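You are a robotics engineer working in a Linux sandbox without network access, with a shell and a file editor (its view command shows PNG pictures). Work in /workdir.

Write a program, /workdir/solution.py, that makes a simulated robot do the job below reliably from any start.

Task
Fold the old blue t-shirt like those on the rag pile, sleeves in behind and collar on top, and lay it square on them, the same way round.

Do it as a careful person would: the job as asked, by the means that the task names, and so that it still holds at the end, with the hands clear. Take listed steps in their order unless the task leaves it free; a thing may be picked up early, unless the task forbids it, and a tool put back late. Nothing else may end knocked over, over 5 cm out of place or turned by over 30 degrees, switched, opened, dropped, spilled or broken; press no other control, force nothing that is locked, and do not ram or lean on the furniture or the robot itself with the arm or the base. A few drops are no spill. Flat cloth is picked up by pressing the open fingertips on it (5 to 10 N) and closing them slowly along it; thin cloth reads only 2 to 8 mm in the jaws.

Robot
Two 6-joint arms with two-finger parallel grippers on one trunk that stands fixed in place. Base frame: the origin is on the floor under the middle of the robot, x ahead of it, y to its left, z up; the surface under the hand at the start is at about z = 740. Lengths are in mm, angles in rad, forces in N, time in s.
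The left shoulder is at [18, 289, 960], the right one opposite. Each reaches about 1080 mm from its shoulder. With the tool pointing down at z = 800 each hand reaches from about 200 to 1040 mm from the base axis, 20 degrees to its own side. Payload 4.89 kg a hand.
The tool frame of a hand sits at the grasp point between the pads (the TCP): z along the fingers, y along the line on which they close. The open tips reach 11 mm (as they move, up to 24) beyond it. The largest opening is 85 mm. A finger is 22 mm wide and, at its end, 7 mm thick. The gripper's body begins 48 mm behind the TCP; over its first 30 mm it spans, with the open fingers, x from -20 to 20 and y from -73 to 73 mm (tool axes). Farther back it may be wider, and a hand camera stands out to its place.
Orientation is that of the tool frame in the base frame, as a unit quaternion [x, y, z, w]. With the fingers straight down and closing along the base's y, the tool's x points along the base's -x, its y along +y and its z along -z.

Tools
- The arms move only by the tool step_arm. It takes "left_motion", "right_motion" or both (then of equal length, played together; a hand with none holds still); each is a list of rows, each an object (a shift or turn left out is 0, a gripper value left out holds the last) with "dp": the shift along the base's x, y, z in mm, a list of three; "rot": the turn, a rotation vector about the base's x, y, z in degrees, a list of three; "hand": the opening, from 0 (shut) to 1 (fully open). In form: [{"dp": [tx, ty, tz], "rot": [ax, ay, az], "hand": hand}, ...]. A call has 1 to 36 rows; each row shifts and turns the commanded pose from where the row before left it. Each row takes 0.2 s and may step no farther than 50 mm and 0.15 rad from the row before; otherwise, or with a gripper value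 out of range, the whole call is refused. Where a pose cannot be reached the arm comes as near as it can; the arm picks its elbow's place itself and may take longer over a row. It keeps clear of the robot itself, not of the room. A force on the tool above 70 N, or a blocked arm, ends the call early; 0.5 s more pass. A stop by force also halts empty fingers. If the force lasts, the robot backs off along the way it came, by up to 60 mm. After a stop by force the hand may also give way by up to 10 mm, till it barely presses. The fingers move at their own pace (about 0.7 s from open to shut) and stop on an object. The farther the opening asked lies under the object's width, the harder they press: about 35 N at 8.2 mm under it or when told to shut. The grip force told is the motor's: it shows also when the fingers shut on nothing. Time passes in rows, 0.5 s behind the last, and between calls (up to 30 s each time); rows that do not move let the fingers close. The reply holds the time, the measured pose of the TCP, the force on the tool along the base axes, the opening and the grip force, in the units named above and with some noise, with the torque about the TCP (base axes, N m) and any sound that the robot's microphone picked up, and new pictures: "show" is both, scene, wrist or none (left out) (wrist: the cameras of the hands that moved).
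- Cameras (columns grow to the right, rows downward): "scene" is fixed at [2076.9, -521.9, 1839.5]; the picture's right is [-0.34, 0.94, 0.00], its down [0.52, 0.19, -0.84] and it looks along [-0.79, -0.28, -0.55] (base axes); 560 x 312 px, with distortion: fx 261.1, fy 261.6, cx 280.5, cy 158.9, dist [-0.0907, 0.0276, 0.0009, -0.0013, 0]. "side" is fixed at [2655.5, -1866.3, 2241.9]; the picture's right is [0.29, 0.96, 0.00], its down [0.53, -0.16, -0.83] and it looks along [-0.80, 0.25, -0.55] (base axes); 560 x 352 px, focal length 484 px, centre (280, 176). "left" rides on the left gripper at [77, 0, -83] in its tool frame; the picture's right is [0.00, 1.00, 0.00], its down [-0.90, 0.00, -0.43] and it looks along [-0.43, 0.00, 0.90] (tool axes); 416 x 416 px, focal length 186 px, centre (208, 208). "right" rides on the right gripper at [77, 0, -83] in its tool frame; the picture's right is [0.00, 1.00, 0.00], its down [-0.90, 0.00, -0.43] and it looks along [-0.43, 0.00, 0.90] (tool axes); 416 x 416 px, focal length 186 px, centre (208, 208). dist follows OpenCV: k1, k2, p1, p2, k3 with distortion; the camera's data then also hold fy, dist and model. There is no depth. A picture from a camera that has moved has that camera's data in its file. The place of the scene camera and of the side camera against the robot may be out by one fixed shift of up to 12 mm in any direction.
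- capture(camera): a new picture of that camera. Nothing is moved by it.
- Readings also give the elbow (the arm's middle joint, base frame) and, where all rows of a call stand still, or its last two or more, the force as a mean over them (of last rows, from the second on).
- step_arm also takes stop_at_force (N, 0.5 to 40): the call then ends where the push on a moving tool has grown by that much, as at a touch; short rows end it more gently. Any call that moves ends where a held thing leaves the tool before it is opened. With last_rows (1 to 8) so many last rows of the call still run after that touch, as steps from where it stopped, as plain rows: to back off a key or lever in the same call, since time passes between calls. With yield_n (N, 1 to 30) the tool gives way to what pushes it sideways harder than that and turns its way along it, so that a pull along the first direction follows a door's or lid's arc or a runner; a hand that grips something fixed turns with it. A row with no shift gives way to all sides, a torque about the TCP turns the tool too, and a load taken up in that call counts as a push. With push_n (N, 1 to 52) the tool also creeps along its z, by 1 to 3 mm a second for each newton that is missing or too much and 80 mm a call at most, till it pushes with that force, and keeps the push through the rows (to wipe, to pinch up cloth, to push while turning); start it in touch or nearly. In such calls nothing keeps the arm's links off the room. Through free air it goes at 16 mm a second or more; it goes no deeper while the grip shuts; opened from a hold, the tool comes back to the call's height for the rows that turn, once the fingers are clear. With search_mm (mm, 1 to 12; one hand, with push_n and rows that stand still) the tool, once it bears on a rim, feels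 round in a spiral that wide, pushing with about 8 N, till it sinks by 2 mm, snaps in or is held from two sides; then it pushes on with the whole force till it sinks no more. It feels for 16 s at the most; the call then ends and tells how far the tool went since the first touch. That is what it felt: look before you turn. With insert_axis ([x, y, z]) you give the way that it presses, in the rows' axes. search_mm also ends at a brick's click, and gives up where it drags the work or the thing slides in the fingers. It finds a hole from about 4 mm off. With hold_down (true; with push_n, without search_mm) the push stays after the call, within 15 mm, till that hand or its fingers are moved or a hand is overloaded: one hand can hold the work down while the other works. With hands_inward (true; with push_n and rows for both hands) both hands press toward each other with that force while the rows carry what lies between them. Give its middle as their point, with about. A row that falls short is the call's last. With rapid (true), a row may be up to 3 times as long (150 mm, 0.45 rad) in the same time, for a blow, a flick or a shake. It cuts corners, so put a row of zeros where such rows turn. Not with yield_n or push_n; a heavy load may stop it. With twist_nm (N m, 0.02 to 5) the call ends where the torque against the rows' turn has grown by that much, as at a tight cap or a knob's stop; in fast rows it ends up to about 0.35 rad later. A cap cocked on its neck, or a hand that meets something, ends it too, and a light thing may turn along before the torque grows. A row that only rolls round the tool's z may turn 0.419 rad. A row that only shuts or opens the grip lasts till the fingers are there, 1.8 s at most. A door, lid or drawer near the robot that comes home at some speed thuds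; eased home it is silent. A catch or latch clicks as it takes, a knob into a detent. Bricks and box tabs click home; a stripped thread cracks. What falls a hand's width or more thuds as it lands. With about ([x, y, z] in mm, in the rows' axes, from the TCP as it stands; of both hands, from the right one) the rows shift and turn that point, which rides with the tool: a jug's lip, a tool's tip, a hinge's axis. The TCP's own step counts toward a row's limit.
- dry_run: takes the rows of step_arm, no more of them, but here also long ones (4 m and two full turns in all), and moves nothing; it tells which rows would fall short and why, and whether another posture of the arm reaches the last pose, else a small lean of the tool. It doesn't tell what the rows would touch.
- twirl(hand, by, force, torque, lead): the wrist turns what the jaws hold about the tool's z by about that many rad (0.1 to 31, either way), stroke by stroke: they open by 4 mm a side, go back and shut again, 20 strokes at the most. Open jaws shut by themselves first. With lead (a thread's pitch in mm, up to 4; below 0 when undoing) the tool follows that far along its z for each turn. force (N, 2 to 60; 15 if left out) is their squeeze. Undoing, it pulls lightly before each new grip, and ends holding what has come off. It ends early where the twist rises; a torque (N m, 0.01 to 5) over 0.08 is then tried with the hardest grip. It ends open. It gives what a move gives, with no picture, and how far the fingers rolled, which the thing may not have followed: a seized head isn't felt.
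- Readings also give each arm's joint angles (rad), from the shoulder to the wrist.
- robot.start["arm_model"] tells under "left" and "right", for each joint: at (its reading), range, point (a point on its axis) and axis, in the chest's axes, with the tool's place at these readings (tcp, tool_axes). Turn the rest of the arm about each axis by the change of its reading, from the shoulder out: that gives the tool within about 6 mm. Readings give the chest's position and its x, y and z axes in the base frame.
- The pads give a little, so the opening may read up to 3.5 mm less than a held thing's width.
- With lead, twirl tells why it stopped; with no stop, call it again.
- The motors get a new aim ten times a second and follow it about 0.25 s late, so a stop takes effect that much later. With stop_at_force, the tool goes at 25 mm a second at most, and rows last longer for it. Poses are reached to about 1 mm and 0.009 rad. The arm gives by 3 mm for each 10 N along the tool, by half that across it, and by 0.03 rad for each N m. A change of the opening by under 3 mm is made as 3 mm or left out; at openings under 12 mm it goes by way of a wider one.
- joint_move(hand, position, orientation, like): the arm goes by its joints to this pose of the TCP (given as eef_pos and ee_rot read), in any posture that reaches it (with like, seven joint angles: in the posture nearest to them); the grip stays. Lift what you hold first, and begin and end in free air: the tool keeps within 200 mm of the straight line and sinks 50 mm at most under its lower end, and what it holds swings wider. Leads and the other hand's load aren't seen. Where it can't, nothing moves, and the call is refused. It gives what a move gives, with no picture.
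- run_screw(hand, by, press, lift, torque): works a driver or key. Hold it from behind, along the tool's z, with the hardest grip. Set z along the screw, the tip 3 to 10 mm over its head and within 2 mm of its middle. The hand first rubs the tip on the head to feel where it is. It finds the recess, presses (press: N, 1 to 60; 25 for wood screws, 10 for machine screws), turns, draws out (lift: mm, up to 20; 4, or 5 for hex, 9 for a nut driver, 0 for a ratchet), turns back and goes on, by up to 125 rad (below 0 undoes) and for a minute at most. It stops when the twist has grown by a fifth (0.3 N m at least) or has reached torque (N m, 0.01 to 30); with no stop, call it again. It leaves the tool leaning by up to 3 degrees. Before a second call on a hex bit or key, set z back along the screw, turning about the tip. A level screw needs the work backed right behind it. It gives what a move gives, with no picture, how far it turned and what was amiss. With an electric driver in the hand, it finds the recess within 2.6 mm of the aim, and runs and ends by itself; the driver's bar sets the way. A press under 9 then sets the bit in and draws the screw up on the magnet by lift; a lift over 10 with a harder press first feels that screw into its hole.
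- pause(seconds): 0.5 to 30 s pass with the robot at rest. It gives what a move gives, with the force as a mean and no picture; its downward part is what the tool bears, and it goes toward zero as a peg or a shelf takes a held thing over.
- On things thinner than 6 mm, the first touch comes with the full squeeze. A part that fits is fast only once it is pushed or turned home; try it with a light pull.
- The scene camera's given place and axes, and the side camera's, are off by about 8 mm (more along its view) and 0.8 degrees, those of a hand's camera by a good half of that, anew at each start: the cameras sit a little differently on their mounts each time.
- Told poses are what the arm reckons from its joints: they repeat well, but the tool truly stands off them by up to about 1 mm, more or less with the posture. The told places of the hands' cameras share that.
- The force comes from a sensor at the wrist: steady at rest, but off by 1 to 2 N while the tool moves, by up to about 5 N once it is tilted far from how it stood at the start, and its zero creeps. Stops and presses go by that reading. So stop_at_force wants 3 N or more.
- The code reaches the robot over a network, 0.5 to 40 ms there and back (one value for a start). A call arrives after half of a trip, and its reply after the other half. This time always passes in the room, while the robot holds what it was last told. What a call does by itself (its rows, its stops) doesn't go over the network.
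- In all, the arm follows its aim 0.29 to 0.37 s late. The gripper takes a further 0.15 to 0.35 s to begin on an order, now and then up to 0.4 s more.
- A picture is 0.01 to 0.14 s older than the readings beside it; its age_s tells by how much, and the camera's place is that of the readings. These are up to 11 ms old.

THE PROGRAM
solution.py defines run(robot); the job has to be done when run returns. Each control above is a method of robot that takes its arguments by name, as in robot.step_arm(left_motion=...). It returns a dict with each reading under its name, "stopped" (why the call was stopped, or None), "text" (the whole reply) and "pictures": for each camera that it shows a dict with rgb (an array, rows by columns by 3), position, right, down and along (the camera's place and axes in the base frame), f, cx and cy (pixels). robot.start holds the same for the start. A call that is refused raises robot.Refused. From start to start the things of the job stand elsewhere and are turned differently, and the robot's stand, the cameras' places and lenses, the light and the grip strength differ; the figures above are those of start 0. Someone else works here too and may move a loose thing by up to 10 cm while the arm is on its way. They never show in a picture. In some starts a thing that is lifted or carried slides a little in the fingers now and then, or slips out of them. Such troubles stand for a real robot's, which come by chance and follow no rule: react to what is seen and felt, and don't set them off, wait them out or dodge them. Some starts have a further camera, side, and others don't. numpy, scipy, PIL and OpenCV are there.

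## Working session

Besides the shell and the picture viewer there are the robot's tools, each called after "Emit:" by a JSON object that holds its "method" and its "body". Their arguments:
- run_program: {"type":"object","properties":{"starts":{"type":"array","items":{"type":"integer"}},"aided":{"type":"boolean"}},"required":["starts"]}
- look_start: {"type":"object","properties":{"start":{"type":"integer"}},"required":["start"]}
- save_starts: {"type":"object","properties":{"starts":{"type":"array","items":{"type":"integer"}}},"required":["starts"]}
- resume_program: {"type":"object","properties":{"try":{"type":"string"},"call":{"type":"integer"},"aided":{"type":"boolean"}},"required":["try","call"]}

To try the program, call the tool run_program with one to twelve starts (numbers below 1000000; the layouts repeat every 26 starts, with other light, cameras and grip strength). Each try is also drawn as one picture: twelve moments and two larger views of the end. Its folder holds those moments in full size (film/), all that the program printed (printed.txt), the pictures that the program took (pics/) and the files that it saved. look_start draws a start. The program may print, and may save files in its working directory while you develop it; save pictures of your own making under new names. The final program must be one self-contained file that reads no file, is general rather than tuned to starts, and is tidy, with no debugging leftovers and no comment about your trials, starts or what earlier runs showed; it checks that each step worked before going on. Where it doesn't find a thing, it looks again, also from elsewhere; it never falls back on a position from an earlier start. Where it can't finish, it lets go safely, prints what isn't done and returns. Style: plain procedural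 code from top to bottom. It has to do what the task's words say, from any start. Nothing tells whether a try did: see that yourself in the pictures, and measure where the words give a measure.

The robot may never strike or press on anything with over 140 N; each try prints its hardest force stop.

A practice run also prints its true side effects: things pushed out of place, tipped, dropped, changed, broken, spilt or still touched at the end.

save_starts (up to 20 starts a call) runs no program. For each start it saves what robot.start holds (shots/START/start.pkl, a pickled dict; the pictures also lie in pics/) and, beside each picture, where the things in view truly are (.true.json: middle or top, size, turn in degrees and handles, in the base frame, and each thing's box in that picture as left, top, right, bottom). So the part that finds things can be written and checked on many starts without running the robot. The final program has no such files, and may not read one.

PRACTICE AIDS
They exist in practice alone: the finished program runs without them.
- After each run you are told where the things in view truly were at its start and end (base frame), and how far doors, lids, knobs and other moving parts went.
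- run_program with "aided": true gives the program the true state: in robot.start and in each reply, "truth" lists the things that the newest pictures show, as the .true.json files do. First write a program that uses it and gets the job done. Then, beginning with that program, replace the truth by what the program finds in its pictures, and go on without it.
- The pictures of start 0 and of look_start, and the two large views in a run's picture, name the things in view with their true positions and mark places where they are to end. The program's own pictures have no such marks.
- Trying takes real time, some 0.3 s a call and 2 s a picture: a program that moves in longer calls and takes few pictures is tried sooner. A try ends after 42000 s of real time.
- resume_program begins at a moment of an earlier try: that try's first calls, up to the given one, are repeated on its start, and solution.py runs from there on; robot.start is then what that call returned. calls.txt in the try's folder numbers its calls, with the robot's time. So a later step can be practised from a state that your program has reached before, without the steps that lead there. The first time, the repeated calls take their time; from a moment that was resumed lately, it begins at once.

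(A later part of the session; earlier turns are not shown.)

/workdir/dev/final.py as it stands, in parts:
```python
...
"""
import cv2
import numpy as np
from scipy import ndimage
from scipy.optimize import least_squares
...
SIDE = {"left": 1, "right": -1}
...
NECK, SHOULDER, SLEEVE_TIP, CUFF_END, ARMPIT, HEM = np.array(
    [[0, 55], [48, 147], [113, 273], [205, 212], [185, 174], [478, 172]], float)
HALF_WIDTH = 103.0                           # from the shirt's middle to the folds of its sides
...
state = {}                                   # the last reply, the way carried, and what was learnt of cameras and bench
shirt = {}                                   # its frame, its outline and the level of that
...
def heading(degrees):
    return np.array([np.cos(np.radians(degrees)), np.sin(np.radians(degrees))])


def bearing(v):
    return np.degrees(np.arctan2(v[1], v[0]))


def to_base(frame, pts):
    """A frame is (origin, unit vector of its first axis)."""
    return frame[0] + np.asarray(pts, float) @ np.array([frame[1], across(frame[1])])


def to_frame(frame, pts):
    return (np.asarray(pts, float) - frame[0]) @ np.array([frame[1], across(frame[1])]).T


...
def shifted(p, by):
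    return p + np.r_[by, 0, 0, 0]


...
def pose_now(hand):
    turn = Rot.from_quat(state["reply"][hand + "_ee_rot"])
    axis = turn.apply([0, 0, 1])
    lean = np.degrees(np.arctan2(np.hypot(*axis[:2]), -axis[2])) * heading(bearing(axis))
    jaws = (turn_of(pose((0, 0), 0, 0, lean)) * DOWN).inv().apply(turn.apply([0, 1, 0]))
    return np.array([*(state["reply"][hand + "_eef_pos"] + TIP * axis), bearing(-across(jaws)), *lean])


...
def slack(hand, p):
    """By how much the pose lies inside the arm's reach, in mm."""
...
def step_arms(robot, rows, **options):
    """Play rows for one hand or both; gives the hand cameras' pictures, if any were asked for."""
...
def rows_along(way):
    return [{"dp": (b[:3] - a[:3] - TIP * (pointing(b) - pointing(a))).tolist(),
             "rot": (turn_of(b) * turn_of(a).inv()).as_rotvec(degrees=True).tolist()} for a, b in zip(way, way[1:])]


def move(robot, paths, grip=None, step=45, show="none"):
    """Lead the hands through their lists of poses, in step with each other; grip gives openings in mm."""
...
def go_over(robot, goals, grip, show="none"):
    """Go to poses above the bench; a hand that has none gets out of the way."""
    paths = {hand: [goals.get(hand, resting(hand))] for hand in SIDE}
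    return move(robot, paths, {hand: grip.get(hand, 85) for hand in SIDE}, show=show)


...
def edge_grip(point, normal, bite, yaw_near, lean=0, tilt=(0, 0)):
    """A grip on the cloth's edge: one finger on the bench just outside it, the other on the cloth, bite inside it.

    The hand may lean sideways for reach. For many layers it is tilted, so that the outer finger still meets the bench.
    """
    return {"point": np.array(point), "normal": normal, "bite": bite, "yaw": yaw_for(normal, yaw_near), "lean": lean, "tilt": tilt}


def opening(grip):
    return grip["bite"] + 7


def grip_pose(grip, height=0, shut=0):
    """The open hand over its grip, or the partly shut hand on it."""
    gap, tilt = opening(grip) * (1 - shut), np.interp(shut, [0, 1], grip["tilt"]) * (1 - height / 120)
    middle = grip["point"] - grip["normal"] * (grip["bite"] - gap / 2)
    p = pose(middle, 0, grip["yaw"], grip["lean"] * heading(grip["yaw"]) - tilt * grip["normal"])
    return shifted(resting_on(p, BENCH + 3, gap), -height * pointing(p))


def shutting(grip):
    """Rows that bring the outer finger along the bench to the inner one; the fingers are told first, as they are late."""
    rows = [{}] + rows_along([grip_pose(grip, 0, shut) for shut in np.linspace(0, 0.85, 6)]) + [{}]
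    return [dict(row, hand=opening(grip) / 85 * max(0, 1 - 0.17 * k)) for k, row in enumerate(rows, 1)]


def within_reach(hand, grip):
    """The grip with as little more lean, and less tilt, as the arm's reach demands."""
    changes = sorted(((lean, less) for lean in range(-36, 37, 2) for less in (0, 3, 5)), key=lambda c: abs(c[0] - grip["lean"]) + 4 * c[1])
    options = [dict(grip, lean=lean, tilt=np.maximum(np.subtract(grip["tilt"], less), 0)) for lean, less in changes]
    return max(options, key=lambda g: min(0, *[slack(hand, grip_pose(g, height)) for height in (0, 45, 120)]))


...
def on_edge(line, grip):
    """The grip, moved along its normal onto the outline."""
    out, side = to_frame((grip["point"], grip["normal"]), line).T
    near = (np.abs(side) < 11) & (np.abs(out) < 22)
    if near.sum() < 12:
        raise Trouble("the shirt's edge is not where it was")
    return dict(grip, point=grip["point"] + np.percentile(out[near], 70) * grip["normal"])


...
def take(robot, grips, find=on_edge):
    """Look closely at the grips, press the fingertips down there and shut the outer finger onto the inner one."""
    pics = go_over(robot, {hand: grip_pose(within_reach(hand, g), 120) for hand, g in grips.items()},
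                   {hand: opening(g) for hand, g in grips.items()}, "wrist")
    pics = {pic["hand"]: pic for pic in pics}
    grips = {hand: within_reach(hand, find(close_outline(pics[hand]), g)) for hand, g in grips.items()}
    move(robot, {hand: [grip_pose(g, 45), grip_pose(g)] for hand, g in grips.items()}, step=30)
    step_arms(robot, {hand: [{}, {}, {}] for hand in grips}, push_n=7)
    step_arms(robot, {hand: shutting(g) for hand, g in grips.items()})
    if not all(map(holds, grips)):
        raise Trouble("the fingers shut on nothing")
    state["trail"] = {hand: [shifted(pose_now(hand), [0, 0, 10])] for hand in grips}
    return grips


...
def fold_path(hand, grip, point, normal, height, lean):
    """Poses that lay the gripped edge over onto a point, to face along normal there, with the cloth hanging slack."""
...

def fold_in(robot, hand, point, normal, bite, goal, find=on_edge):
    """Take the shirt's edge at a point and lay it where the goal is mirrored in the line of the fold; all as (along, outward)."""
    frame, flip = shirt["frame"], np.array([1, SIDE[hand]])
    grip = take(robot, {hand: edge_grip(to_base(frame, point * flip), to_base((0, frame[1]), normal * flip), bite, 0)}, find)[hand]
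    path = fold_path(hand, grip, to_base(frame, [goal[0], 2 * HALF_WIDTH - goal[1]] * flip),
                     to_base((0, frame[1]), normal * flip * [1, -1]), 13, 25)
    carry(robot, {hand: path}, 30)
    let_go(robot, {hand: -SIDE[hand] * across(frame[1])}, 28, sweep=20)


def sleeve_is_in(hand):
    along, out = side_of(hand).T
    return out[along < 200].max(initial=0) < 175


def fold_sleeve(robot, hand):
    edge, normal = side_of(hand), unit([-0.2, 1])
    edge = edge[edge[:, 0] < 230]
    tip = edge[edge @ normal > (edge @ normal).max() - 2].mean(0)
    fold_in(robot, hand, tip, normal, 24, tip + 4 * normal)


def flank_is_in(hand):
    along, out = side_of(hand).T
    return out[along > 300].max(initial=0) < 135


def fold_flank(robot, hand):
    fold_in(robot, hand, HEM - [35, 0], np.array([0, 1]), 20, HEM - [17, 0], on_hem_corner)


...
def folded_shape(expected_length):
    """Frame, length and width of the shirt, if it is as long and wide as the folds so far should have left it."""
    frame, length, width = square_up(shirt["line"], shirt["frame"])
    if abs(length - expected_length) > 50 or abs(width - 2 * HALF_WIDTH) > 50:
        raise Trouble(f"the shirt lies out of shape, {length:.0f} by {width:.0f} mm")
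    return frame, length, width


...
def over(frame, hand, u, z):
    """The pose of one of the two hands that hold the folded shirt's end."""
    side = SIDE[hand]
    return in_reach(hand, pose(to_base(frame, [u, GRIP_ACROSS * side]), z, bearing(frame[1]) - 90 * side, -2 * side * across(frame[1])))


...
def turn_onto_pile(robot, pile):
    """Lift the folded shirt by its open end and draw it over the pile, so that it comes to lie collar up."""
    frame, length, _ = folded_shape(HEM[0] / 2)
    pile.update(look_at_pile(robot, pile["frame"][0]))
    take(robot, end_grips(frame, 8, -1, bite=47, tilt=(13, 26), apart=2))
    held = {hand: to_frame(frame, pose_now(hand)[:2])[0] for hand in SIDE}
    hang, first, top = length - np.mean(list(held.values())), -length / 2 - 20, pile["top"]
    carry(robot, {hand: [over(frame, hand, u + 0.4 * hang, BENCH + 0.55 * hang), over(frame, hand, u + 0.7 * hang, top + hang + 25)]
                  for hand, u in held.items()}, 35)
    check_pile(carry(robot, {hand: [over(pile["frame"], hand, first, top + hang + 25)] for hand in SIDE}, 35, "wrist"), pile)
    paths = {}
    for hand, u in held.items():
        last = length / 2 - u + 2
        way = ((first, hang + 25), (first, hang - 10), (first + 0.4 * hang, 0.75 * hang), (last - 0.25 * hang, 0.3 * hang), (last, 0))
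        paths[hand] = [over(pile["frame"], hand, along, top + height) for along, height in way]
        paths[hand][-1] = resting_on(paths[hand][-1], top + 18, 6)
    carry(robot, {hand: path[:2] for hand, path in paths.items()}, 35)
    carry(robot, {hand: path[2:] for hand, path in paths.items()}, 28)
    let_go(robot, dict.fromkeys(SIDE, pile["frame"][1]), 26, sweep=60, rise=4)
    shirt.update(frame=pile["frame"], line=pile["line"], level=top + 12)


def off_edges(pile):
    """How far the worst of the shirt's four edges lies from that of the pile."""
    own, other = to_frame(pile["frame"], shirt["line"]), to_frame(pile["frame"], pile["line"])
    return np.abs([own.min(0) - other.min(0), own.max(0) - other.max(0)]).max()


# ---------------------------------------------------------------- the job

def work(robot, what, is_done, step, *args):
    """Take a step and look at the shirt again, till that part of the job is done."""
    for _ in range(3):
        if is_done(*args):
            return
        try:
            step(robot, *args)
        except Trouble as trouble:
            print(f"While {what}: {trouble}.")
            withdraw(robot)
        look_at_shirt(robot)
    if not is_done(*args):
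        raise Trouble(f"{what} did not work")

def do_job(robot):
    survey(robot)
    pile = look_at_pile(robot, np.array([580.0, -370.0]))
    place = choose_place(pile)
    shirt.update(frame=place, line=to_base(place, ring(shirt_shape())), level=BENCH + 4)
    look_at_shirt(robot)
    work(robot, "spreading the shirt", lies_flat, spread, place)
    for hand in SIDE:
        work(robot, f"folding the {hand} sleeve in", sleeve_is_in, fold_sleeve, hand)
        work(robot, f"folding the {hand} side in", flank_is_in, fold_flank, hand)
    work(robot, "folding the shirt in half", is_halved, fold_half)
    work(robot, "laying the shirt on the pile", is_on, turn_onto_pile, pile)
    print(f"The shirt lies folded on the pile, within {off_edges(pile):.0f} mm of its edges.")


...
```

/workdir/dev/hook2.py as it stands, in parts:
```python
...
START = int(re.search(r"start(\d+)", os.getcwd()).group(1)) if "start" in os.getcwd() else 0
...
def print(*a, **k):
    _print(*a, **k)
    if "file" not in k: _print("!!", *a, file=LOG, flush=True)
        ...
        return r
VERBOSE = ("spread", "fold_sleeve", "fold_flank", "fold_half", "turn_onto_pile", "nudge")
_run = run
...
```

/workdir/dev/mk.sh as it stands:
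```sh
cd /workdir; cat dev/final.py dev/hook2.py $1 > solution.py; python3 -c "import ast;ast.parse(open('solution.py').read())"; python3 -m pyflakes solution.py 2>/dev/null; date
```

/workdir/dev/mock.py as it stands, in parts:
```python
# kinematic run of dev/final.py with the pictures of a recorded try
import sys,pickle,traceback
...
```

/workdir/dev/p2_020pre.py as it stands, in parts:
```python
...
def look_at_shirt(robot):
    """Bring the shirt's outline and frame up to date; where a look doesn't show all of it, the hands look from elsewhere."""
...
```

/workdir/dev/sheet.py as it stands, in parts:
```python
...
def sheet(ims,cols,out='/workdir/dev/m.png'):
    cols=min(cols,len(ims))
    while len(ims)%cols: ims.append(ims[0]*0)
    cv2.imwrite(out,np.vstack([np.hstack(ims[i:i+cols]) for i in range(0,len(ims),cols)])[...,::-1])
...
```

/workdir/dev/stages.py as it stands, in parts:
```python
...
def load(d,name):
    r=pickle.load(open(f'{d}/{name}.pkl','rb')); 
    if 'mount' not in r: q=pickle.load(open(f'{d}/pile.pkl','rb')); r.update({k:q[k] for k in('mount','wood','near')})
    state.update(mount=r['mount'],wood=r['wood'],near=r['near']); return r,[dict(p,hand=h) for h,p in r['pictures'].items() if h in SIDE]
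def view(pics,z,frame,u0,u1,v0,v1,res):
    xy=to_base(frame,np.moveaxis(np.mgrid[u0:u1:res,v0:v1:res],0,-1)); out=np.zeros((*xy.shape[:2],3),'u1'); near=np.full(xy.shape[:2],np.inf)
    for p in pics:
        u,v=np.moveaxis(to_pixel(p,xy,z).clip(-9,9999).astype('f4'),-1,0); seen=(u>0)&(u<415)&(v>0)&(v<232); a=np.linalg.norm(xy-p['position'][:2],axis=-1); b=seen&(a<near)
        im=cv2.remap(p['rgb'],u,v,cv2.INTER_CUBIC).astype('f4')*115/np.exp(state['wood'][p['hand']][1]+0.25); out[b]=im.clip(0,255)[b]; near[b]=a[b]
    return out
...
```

View /workdir/dev/m.png

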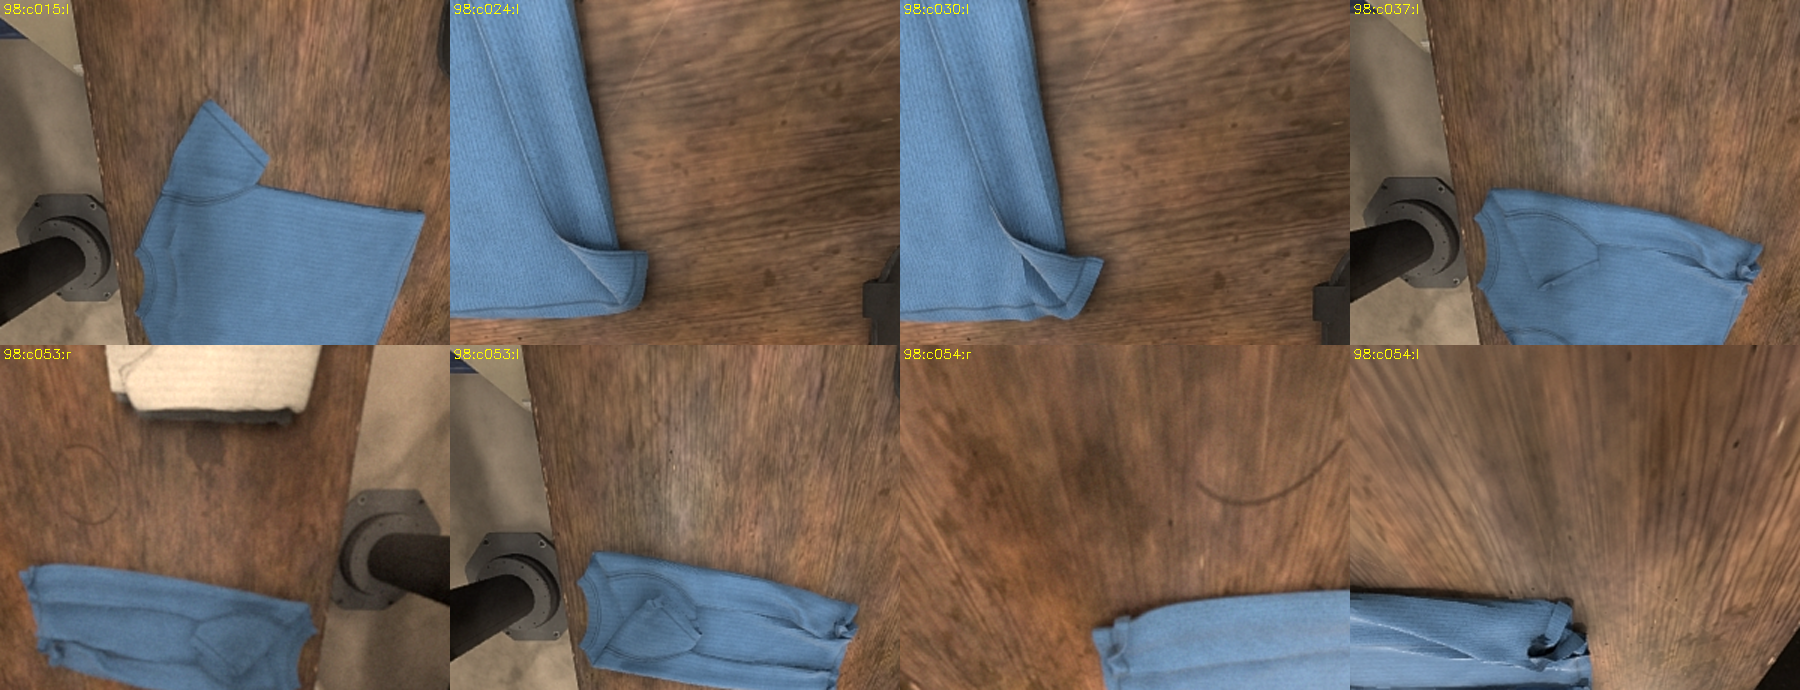

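```bash
cd /workdir && cp dev/final.py dev/final_020.py && python3 - <<'EOF'
s=open('dev/final.py').read()
def rep(a,b):
    global s
    assert s.count(a)==1,(s.count(a),a)
    s=s.replace(a,b)
rep('''import cv2
import numpy as np
''','''from itertools import product

import cv2
import numpy as np
''')
rep('''def within_reach(hand, grip):
    """The grip with as little more lean, and less tilt, as the arm's reach demands."""
    changes = sorted(((lean, less) for lean in range(-36, 37, 2) for less in (0, 3, 5)), key=lambda c: abs(c[0] - grip["lean"]) + 4 * c[1])
    options = [dict(grip, lean=lean, tilt=np.maximum(np.subtract(grip["tilt"], less), 0)) for lean, less in changes]
    return max(options, key=lambda g: min(0, *[slack(hand, grip_pose(g, height)) for height in (0, 45, 120)]))
''','''def tilted(grip, by):
    return dict(grip, tilt=np.maximum(np.add(grip["tilt"], by), 0))


def within_reach(hand, grip):
    """The grip, leant, set upright and turned as little as the arm's reach demands."""
    def room(option):
        return min(slack(hand, grip_pose(option, height)) for height in (0, 45, 120))

    changes = sorted(product(range(-36, 37, 2), (0, -3, -5), (0, -12, 12)), key=lambda c: np.abs([c[0] - grip["lean"], 4 * c[1], 2 * c[2]]).sum())
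    options = [dict(tilted(grip, tilt), lean=lean, yaw=grip["yaw"] + turn, normal=heading(bearing(grip["normal"]) + turn))
               for lean, tilt, turn in changes]
    return next((option for option in options if room(option) >= 0), None) or max(options, key=room)
''')
rep('''def shutting(grip):
    """Rows that bring the outer finger along the bench to the inner one; the fingers are told first, as they are late."""
    rows = [{}] + rows_along([grip_pose(grip, 0, shut) for shut in np.linspace(0, 0.85, 6)]) + [{}]
    return [dict(row, hand=opening(grip) / 85 * max(0, 1 - 0.17 * k)) for k, row in enumerate(rows, 1)]


def tilted(grip, by):
    return dict(grip, tilt=np.maximum(np.add(grip["tilt"], by), 0))
''','''def tilted(grip, by):
    return dict(grip, tilt=np.maximum(np.add(grip["tilt"], by), 0))


def shutting(hand, grip):
    """Rows that bring the outer finger along the bench to the inner one; the fingers are told first, as they are late.

    Where thick cloth holds the inner finger up, the hand first tilts the outer one down to the bench.
    """
    lift = np.clip(pose_now(hand)[2] - grip_pose(grip)[2], 0, np.radians(8) * opening(grip))
    low = tilted(grip, np.degrees(lift / opening(grip)))
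    tilt, *sweep = rows_along([shifted(grip_pose(grip), [0, 0, lift])] + [grip_pose(low, 0, shut) for shut in np.linspace(0, 0.85, 6)])
    return [tilt] + [dict(row, hand=opening(grip) / 85 * max(0, 1 - 0.17 * k)) for k, row in enumerate([{}, *sweep, {}], 1)]
''')
rep('{hand: shutting(g) for','{hand: shutting(hand, g) for')
rep('(np.abs(out) < 22)','(np.abs(out) < 35)')
rep('''def fold_in(robot, hand, point, normal, bite, goal, find=on_edge):
    """Take the shirt's edge at a point and lay it where the goal is mirrored in the line of the fold; all as (along, outward)."""
    frame, flip = shirt["frame"], np.array([1, SIDE[hand]])
    grip = take(robot, {hand: edge_grip(to_base(frame, point * flip), to_base((0, frame[1]), normal * flip), bite, 0)}, find)[hand]
    path = fold_path(hand, grip, to_base(frame, [goal[0], 2 * HALF_WIDTH - goal[1]] * flip),
''','''def fold_in(robot, hand, point, normal, bite, find):
    """Take the shirt's edge near a point and mirror it in the line of the fold; point and normal as (along, outward)."""
    frame, flip = shirt["frame"], np.array([1, SIDE[hand]])
    grip = take(robot, {hand: edge_grip(to_base(frame, point * flip), to_base((0, frame[1]), normal * flip), bite, 0)}, find)[hand]
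    out = (to_frame(frame, grip["point"]) * flip)[1] + 5
    path = fold_path(hand, grip, to_base(frame, [point[0], 2 * HALF_WIDTH - out] * flip),
''')
rep('fold_in(robot, hand, tip, normal, 24, tip + 4 * normal)','fold_in(robot, hand, tip, normal, 24, on_edge)')
rep('fold_in(robot, hand, HEM - [35, 0], np.array([0, 1]), 20, HEM - [17, 0], on_hem_corner)','fold_in(robot, hand, HEM - [17, 0], np.array([0, 1]), 20, on_hem_corner)')
rep('last = length / 2 - u + 2','last = length / 2 - u + 5')
rep('sweep=60, rise=4','sweep=60, rise=2')
open('dev/final.py','w').write(s)
EOF
for d in runs/020_* runs/019_*; do python3 - $d <<'EOF'
import sys,re,numpy as np
exec(open('/workdir/dev/final.py').read())
L=open(sys.argv[1]+'/log.txt').read().split('\n')
fr=None;o=[]
for i,l in enumerate(L):
    if l.startswith('## flat'):
        n=[float(x) for x in re.findall(r'-?\d+\.?\d*',l)]; fr=(np.array(n[:2]),heading(n[2]))
    if l.startswith('   grips') and ('fold_flank' in L[i-1] or 'fold_sleeve' in L[i-1]):
        n=[float(x) for x in re.findall(r'-?\d+\.?\d*',l)]; o.append(L[i-1].split()[1][5:7]+str(to_frame(fr,n[-2:]).round().astype(int).tolist()))
print(sys.argv[1],*o, *[l.split('?')[1] for l in L if 'flank?' in l][1::2])
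EOF
done
```

```text
runs/020_start31 sl[114, 273] fl[417, 166] sl[115, -273] fl[418, -163]  [82, 83, 87, 92, 98, 103, 106, 106, 106]  [109, 110, 110, 112, 114, 116, 114, 112, 108]
runs/020_start43 sl[107, 272] fl[423, 169] sl[121, -263] fl[428, -158]  [104, 104, 102, 103, 104, 104, 104, 103, 98]  [100, 103, 104, 104, 105, 105, 105, 103, 98]
runs/020_start48 sl[105, 269] fl[421, 170] sl[120, -240] fl[425, -166]  [101, 101, 100, 100, 101, 104, 104, 103, 109]  [97, 101, 103, 104, 108, 109, 111, 111, 113]
runs/020_start60 sl[110, 272] fl[421, 168] sl[112, -269] fl[425, -168]  [84, 88, 90, 94, 99, 103, 106, 107, 107]  [112, 112, 112, 112, 111, 111, 110, 109, 106]
runs/020_start80 sl[102, 273] fl[415, 164] sl[116, -270] fl[452, -146]  [100, 99, 98, 96, 97, 98, 102, 104, 101]  [107, 110, 111, 114, 113, 110, 108, 105, 98]
runs/020_start98 sl[107, 274] fl[454, 138] sl[122, -268] fl[426, -157]  [105, 106, 104, 104, 107, 111, 115, 120, 145]  [102, 104, 107, 114, 116, 121, 128, 135, 158]
runs/019_start27  [105, 106, 103, 103, 105, 107, 107, 107, 104]  [102, 104, 107, 111, 113, 113, 114, 114, 113]
runs/019_start33  [100, 101, 107, 113, 115, 120, 124, 131, 154]  [108, 109, 108, 110, 110, 121, 128, 142, 152]
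runs/019_start37  [92, 95, 95, 100, 105, 107, 110, 110, 108]  [108, 109, 109, 110, 111, 112, 110, 109, 103]
runs/019_start44  [104, 104, 102, 103, 104, 107, 109, 108, 108]  [102, 105, 106, 110, 112, 112, 113, 112, 110]
runs/019_start54  [104, 105, 105, 107, 107, 105, 102, 101, 99]  [107, 107, 108, 110, 110, 110, 108, 106, 102]
runs/019_start72  [102, 104, 103, 103, 104, 109, 110, 109, 104]  [101, 104, 105, 105, 106, 107, 107, 105, 103]
```

```bash
cd /workdir && grep -E 'fold_flank|look_at_shirt' runs/020_start31/log.txt | cut -c1-150; cat > dev/t15.py <<'EOF'
import sys; sys.path.insert(0,'/workdir/dev')
from stages import *
import re
rows=[]
for a in sys.argv[1:]:
    d='/workdir/runs/'+a; L=open(d+'/log.txt').read().split('\n')
    l=[x for x in L if x.startswith('## flat')][0]; n=[float(x) for x in re.findall(r'-?\d+\.?\d*',l)]; fr=(np.array(n[:2]),heading(n[2]))
    looks=[int(x.split()[0]) for x in L if 'work/look_at_shirt' in x][:5]
    G=[[float(x) for x in re.findall(r'-?\d+\.?\d*',l)][-2:] for i,l in enumerate(L) if l.startswith('   grips') and 'fold_flank' in L[i-1]]
    row=[]
    for c in looks:
        r,pics=load(d,f'c{c:03d}'); im=view(pics,744,fr,-30,530,-290,290,1.6)
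        for g in G:
            u,v=to_frame(fr,g); cv2.circle(im,(int((v+290)/1.6),int((u+30)/1.6)),3,(255,0,0),-1)
        cv2.line(im,(0,int(508/1.6)),(400,int(508/1.6)),(255,255,0),1); row.append(im)
    rows.append(np.hstack(row))
sheet(rows,1)
EOF
python3 dev/t15.py 020_start31 020_start43 020_start80
```

```text
8 do_job/look_at_shirt t=18.8 real=38 l[620, 130, 1134] F-0.2 gap85.3 g0 r[621, -90, 1133] F0.1 gap85.3 g0 
17 work/look_at_shirt t=42.2 real=586 l[620, 130, 1134] F0.2 gap85.3 g0 r[619, -90, 1134] F-0.1 gap85.3 g0 
25 work/look_at_shirt t=63.1 real=754 l[620, 126, 1134] F-0.3 gap85.3 g0 r[620, -94, 1133] F0.7 gap85.3 g0 
26 fold_flank/take t=67.5 real=760 l[827, 180, 886] F-0.4 gap27.2 g0 r[500, -440, 1005] F0.0 gap85.3 g0 
27 fold_flank/take t=69.7 real=768 l[811, 175, 767] F1.9 gap27.2 g0 
28 fold_flank/take t=71.0 real=786 l[811, 174, 766] F5.8 gap27.2 g0 
29 fold_flank/take t=73.4 real=819 l[817, 165, 767] F5.4 gap1.5 g44 
30 fold_flank/carry t=75.7 real=849 l[846, 58, 775] F0.5 gap1.5 g45 
31 fold_flank/let_go t=77.0 real=862 l[846, 58, 776] F0.1 gap27.6 g0 
32 fold_flank/let_go t=79.2 real=879 l[843, 26, 883] F-0.1 gap27.6 g0 
33 work/look_at_shirt t=83.5 real=885 l[620, 75, 1134] F-0.6 gap85.3 g0 r[620, -144, 1135] F0.7 gap85.3 g0 
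41 work/look_at_shirt t=105.7 real=1087 l[620, 68, 1134] F-0.5 gap85.3 g0 r[619, -153, 1134] F0.0 gap84.8 g0 
42 fold_flank/take t=109.4 real=1095 l[499, 440, 1004] F-0.5 gap85.3 g0 r[813, -153, 885] F0.2 gap27.6 g0 
43 fold_flank/take t=111.4 real=1108 r[805, -144, 767] F6.3 gap27.6 g0 
44 fold_flank/take t=112.7 real=1130 r[805, -144, 767] F6.7 gap27.6 g1 
45 fold_flank/take t=115.1 real=1172 r[811, -134, 768] F5.5 gap2.4 g15 
46 fold_flank/carry t=117.6 real=1217 r[839, -35, 777] F-1.2 gap2.4 g14 
47 fold_flank/let_go t=119.1 real=1234 r[839, -35, 777] F-1.2 gap28.4 g0 
48 fold_flank/let_go t=121.3 real=1245 r[838, -2, 885] F-0.3 gap28.4 g0 
49 work/look_at_shirt t=124.8 real=1250 l[620, 119, 1134] F-0.7 gap85.3 g0 r[619, -101, 1134] F-0.4 gap85.3 g0 
58 work/look_at_shirt t=146.7 real=1525 l[620, 134, 1134] F-0.2 gap85.3 g0 r[620, -86, 1134] F-0.3 gap85.3 g0 
72 work/look_at_shirt t=180.2 real=1990 l[616, -246, 1133] F-0.5 gap85.3 g0 r[621, -470, 1134] F-0.5 gap85.3 g0 
```

View /workdir/dev/m.png

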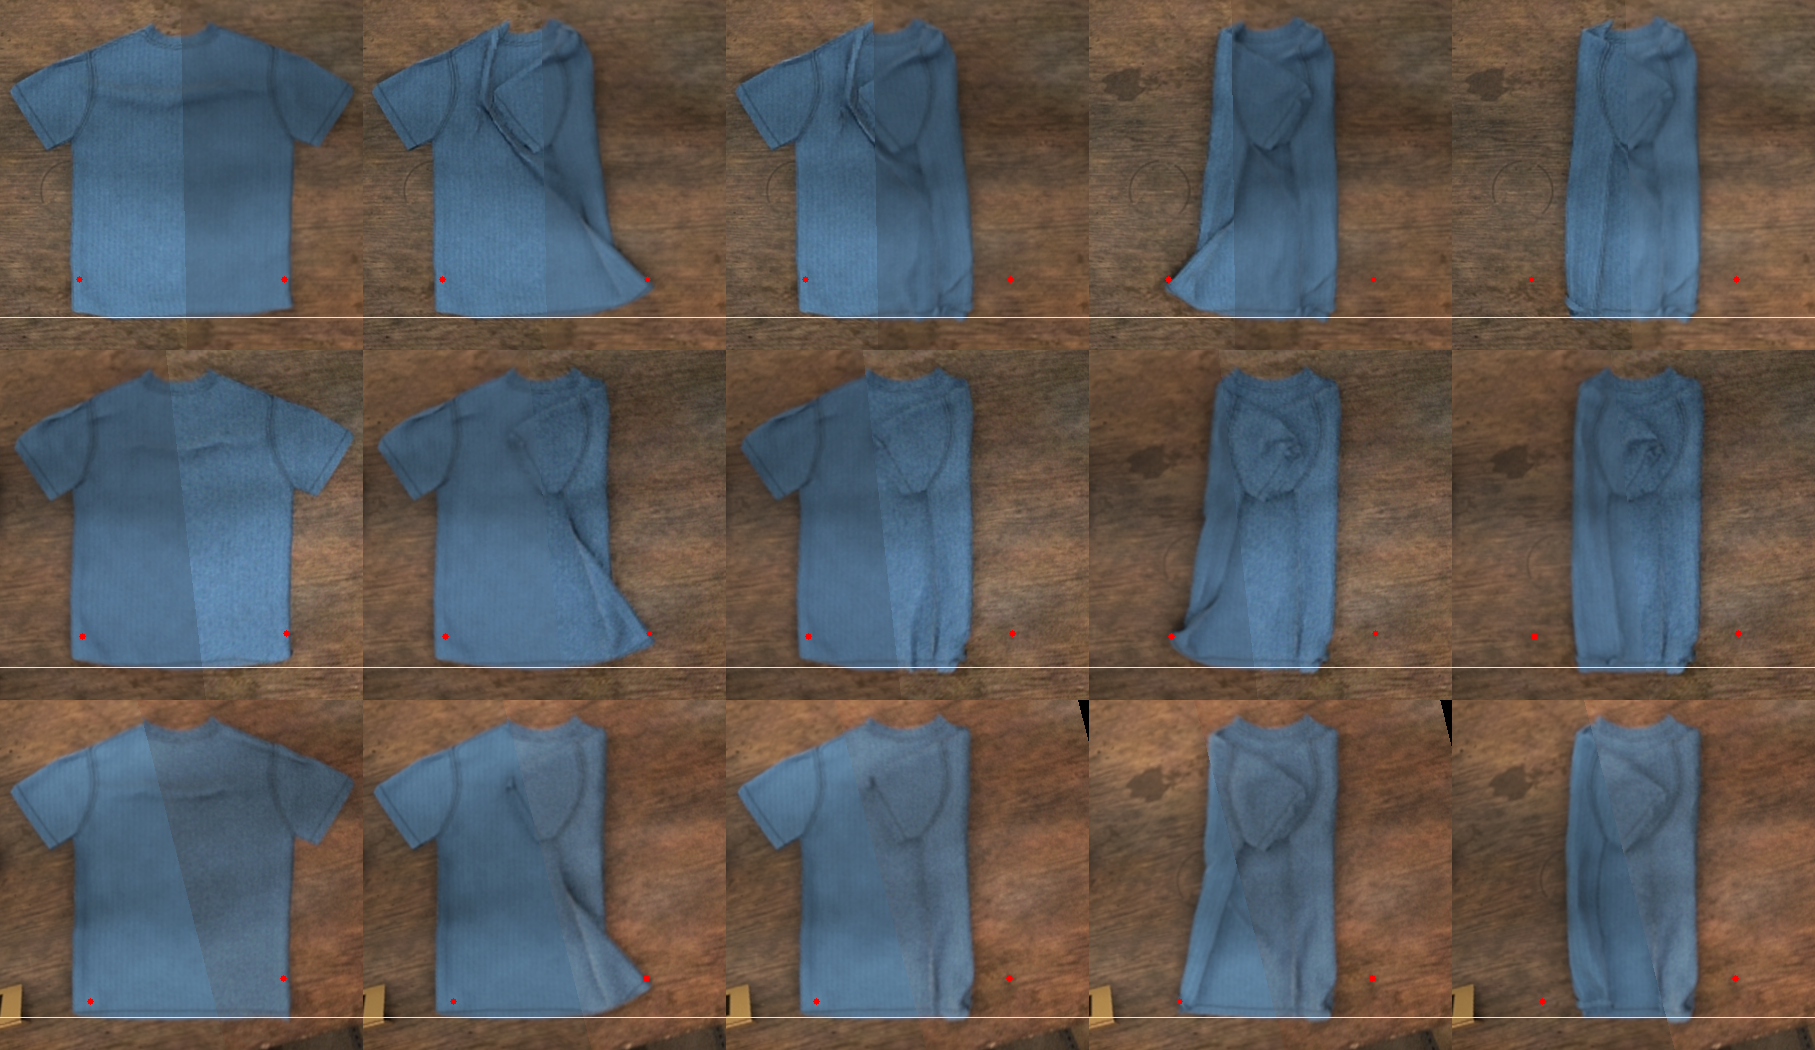

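```bash
cd /workdir && python3 - <<'EOF'
s=open('dev/final.py').read()
def rep(a,b):
    global s
    assert s.count(a)==1,(s.count(a),a)
    s=s.replace(a,b)
rep('out[along > 300].max(initial=0) < 135','out[along > 300].max(initial=0) < HALF_WIDTH + 20')
rep('out[along < 200].max(initial=0) < 175','out[along < 200].max(initial=0) < HALF_WIDTH + 30')
rep('''    return np.abs([own.min(0) - other.min(0), own.max(0) - other.max(0)]).max()
''','''    return np.abs([own.min(0) - other.min(0), own.max(0) - other.max(0)]).max()


def is_square(pile):
    return off_edges(pile) < 22


def slide_square(robot, pile):
    """Press lightly on the folded shirt with both hands and slide it onto the middle of the pile."""
    end, length, _ = folded_shape(HEM[0] / 2)
    middle = to_base(end, [length / 2, 0]), end[1]
    go_over(robot, {hand: over(middle, hand, 0, pile["top"] + 120) for hand in SIDE}, dict.fromkeys(SIDE, 70))
    move(robot, {hand: [over(middle, hand, 0, pile["top"] + 25)] for hand in SIDE}, step=25)
    step_arms(robot, {hand: [{}, {}, {}] for hand in SIDE}, push_n=3)
    paths = {hand: [over(pile["frame"], hand, 0, pose_now(hand)[2])] for hand in SIDE}
    move(robot, paths, step=8)
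    move(robot, {hand: [shifted(path[0], [0, 0, 100])] for hand, path in paths.items()})
''')
rep('''turn_onto_pile, pile)
''','''turn_onto_pile, pile)
    work(robot, "squaring the shirt on the pile", is_square, slide_square, pile)
''')
open('dev/final.py','w').write(s)
EOF
sed -i 's/"nudge")/"slide_square")/' dev/hook2.py
for r in 019_start37 019_start44 018_start28 020_start43; do echo $r; python3 dev/mock.py $r 2>&1 | tail -5; done; tail -12 runs/019_start72/log.txt | cut -c1-200; tail -4 runs/019_start72/calls.txt | cut -c1-200; ls runs/019_start72 | grep -v '^c[0-9]'
```

```text
019_start37
turn_onto_pile/carry 12 l[693, -345, 821, -70, 11, -14] -0 r[743, -488, 818, 110, -1, 2] 219
turn_onto_pile/let_go 2 l[693, -345, 821, -70, 11, -14] -0 r[743, -488, 818, 110, -1, 2] 219
turn_onto_pile/let_go 1 l[693, -345, 821, -70, 11, -14] -0 r[743, -488, 818, 110, -1, 2] 219
The shirt lies folded on the pile, within 16 mm of its edges.
019_start44
The shirt lies folded on the pile, within 20 mm of its edges.
018_start28
The shirt lies folded on the pile, within 7 mm of its edges.
020_start43
The shirt lies folded on the pile, within 8 mm of its edges.
   close right 347 [ 1.2  1.8 20.3]
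   grips [(2, array([13, 26]), array([481.1, 160.5])), (2, array([13, 26]), array([465.4,   9.2]))]
66 turn_onto_pile/take t=167.7 real=2060 l[495, 160, 770] F0.8 gap53.9 g0 r[480, 7, 770] F0.2 gap53.9 g0 
67 turn_onto_pile/take t=169.0 real=2096 l[496, 161, 767] F6.5 gap54.5 g1 r[481, 7, 767] F8.2 gap54.5 g2 
68 turn_onto_pile/take t=176.7 real=2299 l[516, 158, 770] F12.1 gap7.2 g39 r[500, 6, 768] F9.4 gap7.2 g34 
69 turn_onto_pile/carry t=179.4 real=2359 l[654, 146, 1036] F-0.3 gap6.7 g37 r[642, -8, 1038] F-0.3 gap6.4 g30 
70 turn_onto_pile/carry t=182.9 real=2432 l[487, -218, 1008] F0.0 gap6.7 g37 r[455, -368, 1007] F0.2 gap6.4 g30 
71 turn_onto_pile/carry t=186.0 real=2513 l[704, -262, 839] F8.2 gap7.2 g39 r[674, -414, 837] F11.2 gap6.7 g32 
72 turn_onto_pile/let_go t=188.9 real=2590 l[703, -261, 842] F0.7 gap26.1 g0 r[673, -414, 840] F1.1 gap25.5 g0 
73 turn_onto_pile/let_go t=191.4 real=2645 l[752, -260, 943] F0.2 gap26.1 g0 r[733, -428, 941] F0.2 gap25.5 g0 
74 work/look_at_shirt t=193.3 real=2648 l[618, -209, 1134] F0.2 gap85.3 g0 r[620, -432, 1133] F0.0 gap85.3 g0 
## final [ -72.7 -107.2] [167.5 110.5] {'name': 'blue t-shirt', 'centre': [649.0, -332.0, 813.0], 'corners': [[533.0, -414.0, 818.0], [739.0, -452.0, 810.0], [767.0, -258.0, 789.0], [569.0, -212.0, 81
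71 186.0 s step_arm
72 188.9 s step_arm
73 191.4 s step_arm
74 193.3 s step_arm
calls.txt
film
film.png
final.pkl
flat.pkl
log.txt
packet.pkl
pics
pile.pkl
pile2.pkl
printed.txt
solution.py
strip.pkl
```

```bash
cd /workdir && cat > dev/nudge_test.py <<'EOF'
_do_job = do_job
def do_job(robot):
    _do_job(robot)
    pile = state["pile"]; k = START % 2 * 2 - 1
    off = dict(pile, frame=(to_base(pile["frame"], [28 * k, 20]), heading(bearing(pile["frame"][1]) + 4 * k)))
    slide_square(robot, off); look_at_shirt(robot)
    print("pushed off:", off_edges(pile), to_frame(pile["frame"], shirt["line"]).min(0), to_frame(pile["frame"], shirt["line"]).max(0))
    work(robot, "squaring", is_square, slide_square, pile)
    print("back:", off_edges(pile), to_frame(pile["frame"], shirt["line"]).min(0), to_frame(pile["frame"], shirt["line"]).max(0))
EOF
sh dev/mk.sh dev/nudge_test.py
```

```text
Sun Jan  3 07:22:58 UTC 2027
```

Emit:
{"method": "run_program", "body": {"starts": [59,70,124,53,45,61], "aided": true}}

```text
start 59: the program ran to its end; ended at 183 s after 76 calls; force stops 0; side effects: none; picture: runs/021_start59/film.png
truly, at the start (base frame, mm): blue t-shirt middle [639.0, -31.0, 753.0], its own corners (two of the hem, then the upper outer ends) [[576.0, 94.0, 742.0], [600.0, -77.0, 741.0], [774.0, -153.0, 741.0], [649.0, 198.0, 742.0]], the middle of its top edge [780.0, 33.0, 758.0], 44% lying open; folded white t-shirt middle [635.0, -308.0, 792.0], turned -80.0 degrees; folded green t-shirt middle [642.0, -309.0, 771.0], turned -78.0 degrees; folded grey t-shirt middle [647.0, -302.0, 750.0], turned -81.0 degrees
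truly, at the end (base frame, mm): blue t-shirt middle [625.0, -314.0, 814.0], its own corners (two of the hem, then the upper outer ends) [[734.0, -231.0, 823.0], [758.0, -330.0, 824.0], [613.0, -268.0, 807.0], [641.0, -355.0, 814.0]], the middle of its top edge [732.0, -292.0, 820.0], 28% lying open; folded white t-shirt middle [636.0, -308.0, 792.0], turned -80.0 degrees; folded green t-shirt middle [642.0, -309.0, 771.0], turned -78.0 degrees; folded grey t-shirt middle [647.0, -302.0, 750.0], turned -81.0 degrees
The shirt lies folded on the pile, within 15 mm of its edges.
pushed off: 14.175142317683353 [-120.8 -119.9] [126.8 108.5]
back: 14.175142317683353 [-120.8 -119.9] [126.8 108.5]

start 70: the program ran to its end; ended at 185 s after 73 calls; force stops 0; side effects: none; picture: runs/021_start70/film.png
truly, at the start (base frame, mm): blue t-shirt middle [689.0, 72.0, 753.0], its own corners (two of the hem, then the upper outer ends) [[584.0, 165.0, 742.0], [670.0, 15.0, 741.0], [860.0, 8.0, 741.0], [615.0, 289.0, 742.0]], the middle of its top edge [797.0, 183.0, 758.0], 44% lying open; folded white t-shirt middle [684.0, -291.0, 792.0], turned -74.0 degrees; folded green t-shirt middle [691.0, -292.0, 771.0], turned -73.0 degrees; folded grey t-shirt middle [695.0, -283.0, 750.0], turned -75.0 degrees
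truly, at the end (base frame, mm): blue t-shirt middle [671.0, 85.0, 747.0], its own corners (two of the hem, then the upper outer ends) [[923.0, 91.0, 761.0], [895.0, -24.0, 751.0], [590.0, 134.0, 766.0], [568.0, 86.0, 751.0]], the middle of its top edge [456.0, 130.0, 742.0], 58% lying open
The job is not done: folding the right side in did not work.

start 124: the program ran to its end; ended at 180 s after 71 calls; force stops 0; side effects: none; picture: runs/021_start124/film.png
truly, at the start (base frame, mm): blue t-shirt middle [652.0, -83.0, 753.0], its own corners (two of the hem, then the upper outer ends) [[575.0, 34.0, 742.0], [618.0, -133.0, 741.0], [800.0, -189.0, 741.0], [637.0, 145.0, 742.0]], the middle of its top edge [785.0, -4.0, 758.0], 44% lying open; folded white t-shirt middle [619.0, -331.0, 792.0], turned -95.0 degrees; folded green t-shirt middle [621.0, -340.0, 771.0], turned -93.0 degrees; folded grey t-shirt middle [627.0, -337.0, 750.0], turned -96.0 degrees
truly, at the end (base frame, mm): blue t-shirt middle [616.0, -331.0, 815.0], its own corners (two of the hem, then the upper outer ends) [[741.0, -287.0, 830.0], [729.0, -380.0, 829.0], [631.0, -280.0, 816.0], [627.0, -381.0, 817.0]], the middle of its top edge [717.0, -334.0, 830.0], 27% lying open; folded white t-shirt middle [620.0, -331.0, 792.0], turned -95.0 degrees; folded green t-shirt middle [621.0, -340.0, 771.0], turned -93.0 degrees; folded grey t-shirt middle [627.0, -337.0, 750.0], turned -96.0 degrees
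The shirt lies folded on the pile, within 8 mm of its edges.
The job is not done: the shirt lies out of shape, 244 by 146 mm.

start 53: the program ran to its end; ended at 178 s after 71 calls; force stops 0; side effects: none; picture: runs/021_start53/film.png
truly, at the start (base frame, mm): blue t-shirt middle [675.0, 16.0, 753.0], its own corners (two of the hem, then the upper outer ends) [[580.0, 119.0, 742.0], [649.0, -39.0, 741.0], [838.0, -65.0, 741.0], [622.0, 239.0, 742.0]], the middle of its top edge [793.0, 116.0, 758.0], 44% lying open; folded white t-shirt middle [614.0, -366.0, 792.0], turned -108.0 degrees; folded green t-shirt middle [614.0, -377.0, 771.0], turned -107.0 degrees; folded grey t-shirt middle [621.0, -371.0, 750.0], turned -109.0 degrees; cardboard sign middle [916.0, -385.0, 772.0], turned -90.0 degrees
truly, at the end (base frame, mm): blue t-shirt middle [605.0, -368.0, 815.0], its own corners (two of the hem, then the upper outer ends) [[734.0, -351.0, 823.0], [696.0, -438.0, 825.0], [632.0, -317.0, 812.0], [601.0, -420.0, 816.0]], the middle of its top edge [703.0, -397.0, 825.0], 26% lying open; folded white t-shirt middle [614.0, -366.0, 792.0], turned -108.0 degrees; folded green t-shirt middle [614.0, -377.0, 771.0], turned -107.0 degrees; folded grey t-shirt middle [621.0, -371.0, 750.0], turned -109.0 degrees
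The shirt lies folded on the pile, within 11 mm of its edges.
The job is not done: the shirt lies out of shape, 240 by 155 mm.

start 45: the program ran to its end; ended at 171 s after 71 calls; force stops 0; side effects: none; picture: runs/021_start45/film.png
truly, at the start (base frame, mm): blue t-shirt middle [597.0, -30.0, 753.0], its own corners (two of the hem, then the upper outer ends) [[536.0, 97.0, 742.0], [557.0, -75.0, 741.0], [730.0, -153.0, 741.0], [611.0, 199.0, 742.0]], the middle of its top edge [739.0, 32.0, 758.0], 44% lying open; folded white t-shirt middle [584.0, -423.0, 792.0], turned -104.0 degrees; folded green t-shirt middle [585.0, -438.0, 771.0], turned -102.0 degrees; folded grey t-shirt middle [591.0, -431.0, 750.0], turned -105.0 degrees
truly, at the end (base frame, mm): blue t-shirt middle [576.0, -425.0, 814.0], its own corners (two of the hem, then the upper outer ends) [[701.0, -330.0, 799.0], [669.0, -503.0, 812.0], [603.0, -381.0, 808.0], [573.0, -477.0, 814.0]], the middle of its top edge [675.0, -459.0, 828.0], 28% lying open; folded white t-shirt middle [584.0, -423.0, 792.0], turned -103.0 degrees; folded green t-shirt middle [585.0, -438.0, 771.0], turned -102.0 degrees; folded grey t-shirt middle [591.0, -431.0, 750.0], turned -105.0 degrees
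The shirt lies folded on the pile, within 18 mm of its edges.
The job is not done: the shirt lies out of shape, 278 by 137 mm.

start 61: the program ran to its end; ended at 54 s after 22 calls; force stops 0; side effects: none; picture: runs/021_start61/film.png
truly, at the start (base frame, mm): blue t-shirt middle [573.0, -92.0, 753.0], its own corners (two of the hem, then the upper outer ends) [[512.0, 35.0, 742.0], [533.0, -136.0, 741.0], [705.0, -216.0, 741.0], [588.0, 137.0, 742.0]], the middle of its top edge [715.0, -31.0, 758.0], 44% lying open; folded white t-shirt middle [689.0, -432.0, 792.0], turned -65.0 degrees; folded green t-shirt middle [695.0, -437.0, 771.0], turned -64.0 degrees; folded grey t-shirt middle [698.0, -429.0, 750.0], turned -66.0 degrees
truly, at the end (base frame, mm): blue t-shirt middle [629.0, 23.0, 745.0], its own corners (two of the hem, then the upper outer ends) [[792.0, 194.0, 744.0], [810.0, -154.0, 741.0], [536.0, -218.0, 741.0], [501.0, 289.0, 746.0]], the middle of its top edge [434.0, 22.0, 742.0], 89% lying open
While spreading the shirt: the sleeves were not found.
While spreading the shirt: the sleeves were not found.
The job is not done: spreading the shirt did not work.
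```

```bash
cd /workdir && grep -E '^(##|!!|Trace|   flank)' runs/021_*/log.txt | cut -c10-200; python3 dev/stages.py 021 1.7
```

```text
start124/log.txt:## pile (array([ 620.1, -331.3]), -3.9) 795.88 [0] near 436.0 1134.0 place (array([456, 108]), -6.0)
start124/log.txt:## flat (array([458.1, 110.4]), -7.6)
start124/log.txt:   flank? [100, 101, 101, 101, 102, 106, 127, 168, 171]
start124/log.txt:   flank? [100, 101, 101, 102, 103, 103, 103, 102, 98]
start124/log.txt:   flank? [103, 105, 104, 105, 110, 113, 130, 164, 167]
start124/log.txt:   flank? [102, 105, 105, 105, 106, 107, 106, 107, 105]
start124/log.txt:## strip (array([461. , 108.6]), -7.3) 492.74 205.39
start124/log.txt:## packet (array([466.2, 104.4]), -5.5) 238.18 205.63
start124/log.txt:## pile2 (array([ 619.8, -332.3]), -3.8) 795.34 [0]
start124/log.txt:## final [-115.3 -109.6] [128.5 106.1]
start124/log.txt:## final [-115.3 -109.6] [128.5 106.1]
start124/log.txt:!! The shirt lies folded on the pile, within 8 mm of its edges.
start124/log.txt:!! The job is not done: the shirt lies out of shape, 244 by 146 mm.
start45/log.txt:## pile (array([ 585.2, -425.2]), -12.0) 797.9 [0] near 384.0 1086.0 place (array([396,  20]), 0.0)
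start45/log.txt:## flat (array([401.4,  18.1]), -1.3)
start45/log.txt:   flank? [93, 94, 94, 99, 103, 108, 116, 152, 151]
start45/log.txt:   flank? [99, 98, 98, 97, 98, 99, 98, 103, 118]
start45/log.txt:   flank? [106, 109, 112, 115, 120, 128, 134, 142, 144]
start45/log.txt:   flank? [105, 109, 112, 114, 117, 120, 122, 122, 119]
start45/log.txt:## strip (array([404.1,  30.7]), -5.0) 485.63 212.01
start45/log.txt:## packet (array([408.1,  44. ]), -9.5) 256.97 215.14
start45/log.txt:## pile2 (array([ 585.6, -423.7]), -12.2) 798.05 [0]
start45/log.txt:## final [-125.4 -116.2] [129.6 124.5]
start45/log.txt:## final [-125.4 -116.2] [129.6 124.5]
start45/log.txt:!! The shirt lies folded on the pile, within 18 mm of its edges.
start45/log.txt:!! The job is not done: the shirt lies out of shape, 278 by 137 mm.
start53/log.txt:## pile (array([ 612.6, -367.1]), -16.6) 797.69 [0] near 384.0 1082.0 place (array([404,  68]), -4.0)
start53/log.txt:## flat (array([405.5,  70.8]), -5.3)
start53/log.txt:   flank? [94, 97, 97, 100, 102, 106, 130, 165, 175]
start53/log.txt:   flank? [96, 96, 98, 100, 104, 106, 107, 106, 101]
start53/log.txt:   flank? [106, 106, 107, 108, 111, 116, 130, 162, 169]
start53/log.txt:   flank? [106, 106, 108, 108, 108, 109, 108, 107, 104]
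start53/log.txt:## strip (array([405.7,  66.8]), -4.7) 483.11 207.17
start53/log.txt:## packet (array([410.1,  66.6]), -5.1) 248.33 203.62
start53/log.txt:## pile2 (array([ 612.4, -367.5]), -16.7) 800.32 [0]
start53/log.txt:## final [-115.1 -116.4] [119.3 102. ]
start53/log.txt:## final [-115.1 -116.4] [119.3 102. ]
start53/log.txt:!! The shirt lies folded on the pile, within 11 mm of its edges.
start53/log.txt:!! The job is not done: the shirt lies out of shape, 240 by 155 mm.
start59/log.txt:## pile (array([ 634.2, -307.9]), 10.6) 799.73 [0] near 434.0 1130.0 place (array([452, 108]), -6.0)
start59/log.txt:## flat (array([450.7, 110.6]), -7.7)
start59/log.txt:   flank? [106, 106, 103, 104, 107, 114, 120, 153, 164]
start59/log.txt:   flank? [105, 105, 104, 107, 108, 109, 110, 108, 107]
start59/log.txt:   flank? [103, 107, 109, 116, 118, 125, 129, 143, 164]
start59/log.txt:   flank? [104, 108, 109, 112, 114, 114, 112, 108, 102]
start59/log.txt:## strip (array([454.3, 113.2]), -7.5) 492.49 216.16
start59/log.txt:## packet (array([458.4, 116.4]), -9.4) 245.66 213.93
start59/log.txt:## pile2 (array([ 634.3, -308.8]), 11.3) 798.14 [0]
start59/log.txt:## final [-121.6 -120.3] [127.1 109.3]
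start59/log.txt:## final [-121.6 -120.3] [127.1 109.3]
start59/log.txt:!! The shirt lies folded on the pile, within 15 mm of its edges.
start59/log.txt:## packet (array([ 518.3, -339.1]), 14.2) 244.35 162.48
start59/log.txt:## final [-120.8 -119.9] [126.8 108.5]
start59/log.txt:!! pushed off: 14.175142317683353 [-120.8 -119.9] [126.8 108.5]
start59/log.txt:## final [-120.8 -119.9] [126.8 108.5]
start59/log.txt:## final [-120.8 -119.9] [126.8 108.5]
start59/log.txt:!! back: 14.175142317683353 [-120.8 -119.9] [126.8 108.5]
start61/log.txt:## pile (array([ 689.9, -432.5]), 26.1) 799.28 [0] near 382.0 1086.0 place (array([396,  20]), 0.0)
start61/log.txt:!! While spreading the shirt: the sleeves were not found.
start61/log.txt:!! While spreading the shirt: the sleeves were not found.
start61/log.txt:!! The job is not done: spreading the shirt did not work.
start70/log.txt:## pile (array([ 685.6, -289.9]), 16.3) 795.12 [0] near 434.0 1132.0 place (array([452, 100]), -6.0)
start70/log.txt:## flat (array([442.4, 105.1]), -6.7)
start70/log.txt:   flank? [105, 105, 102, 102, 103, 106, 115, 156, 167]
start70/log.txt:   flank? [105, 105, 102, 102, 104, 106, 108, 107, 103]
start70/log.txt:   flank? [99, 105, 110, 115, 120, 125, 131, 138, 143]
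start70/log.txt:   flank? [99, 104, 110, 116, 120, 123, 122, 119, 116]
start70/log.txt:   flank? [99, 104, 109, 115, 120, 123, 123, 122, 118]
start70/log.txt:   flank? [100, 104, 110, 115, 120, 123, 124, 123, 120]
start70/log.txt:!! The job is not done: folding the right side in did not work.
```

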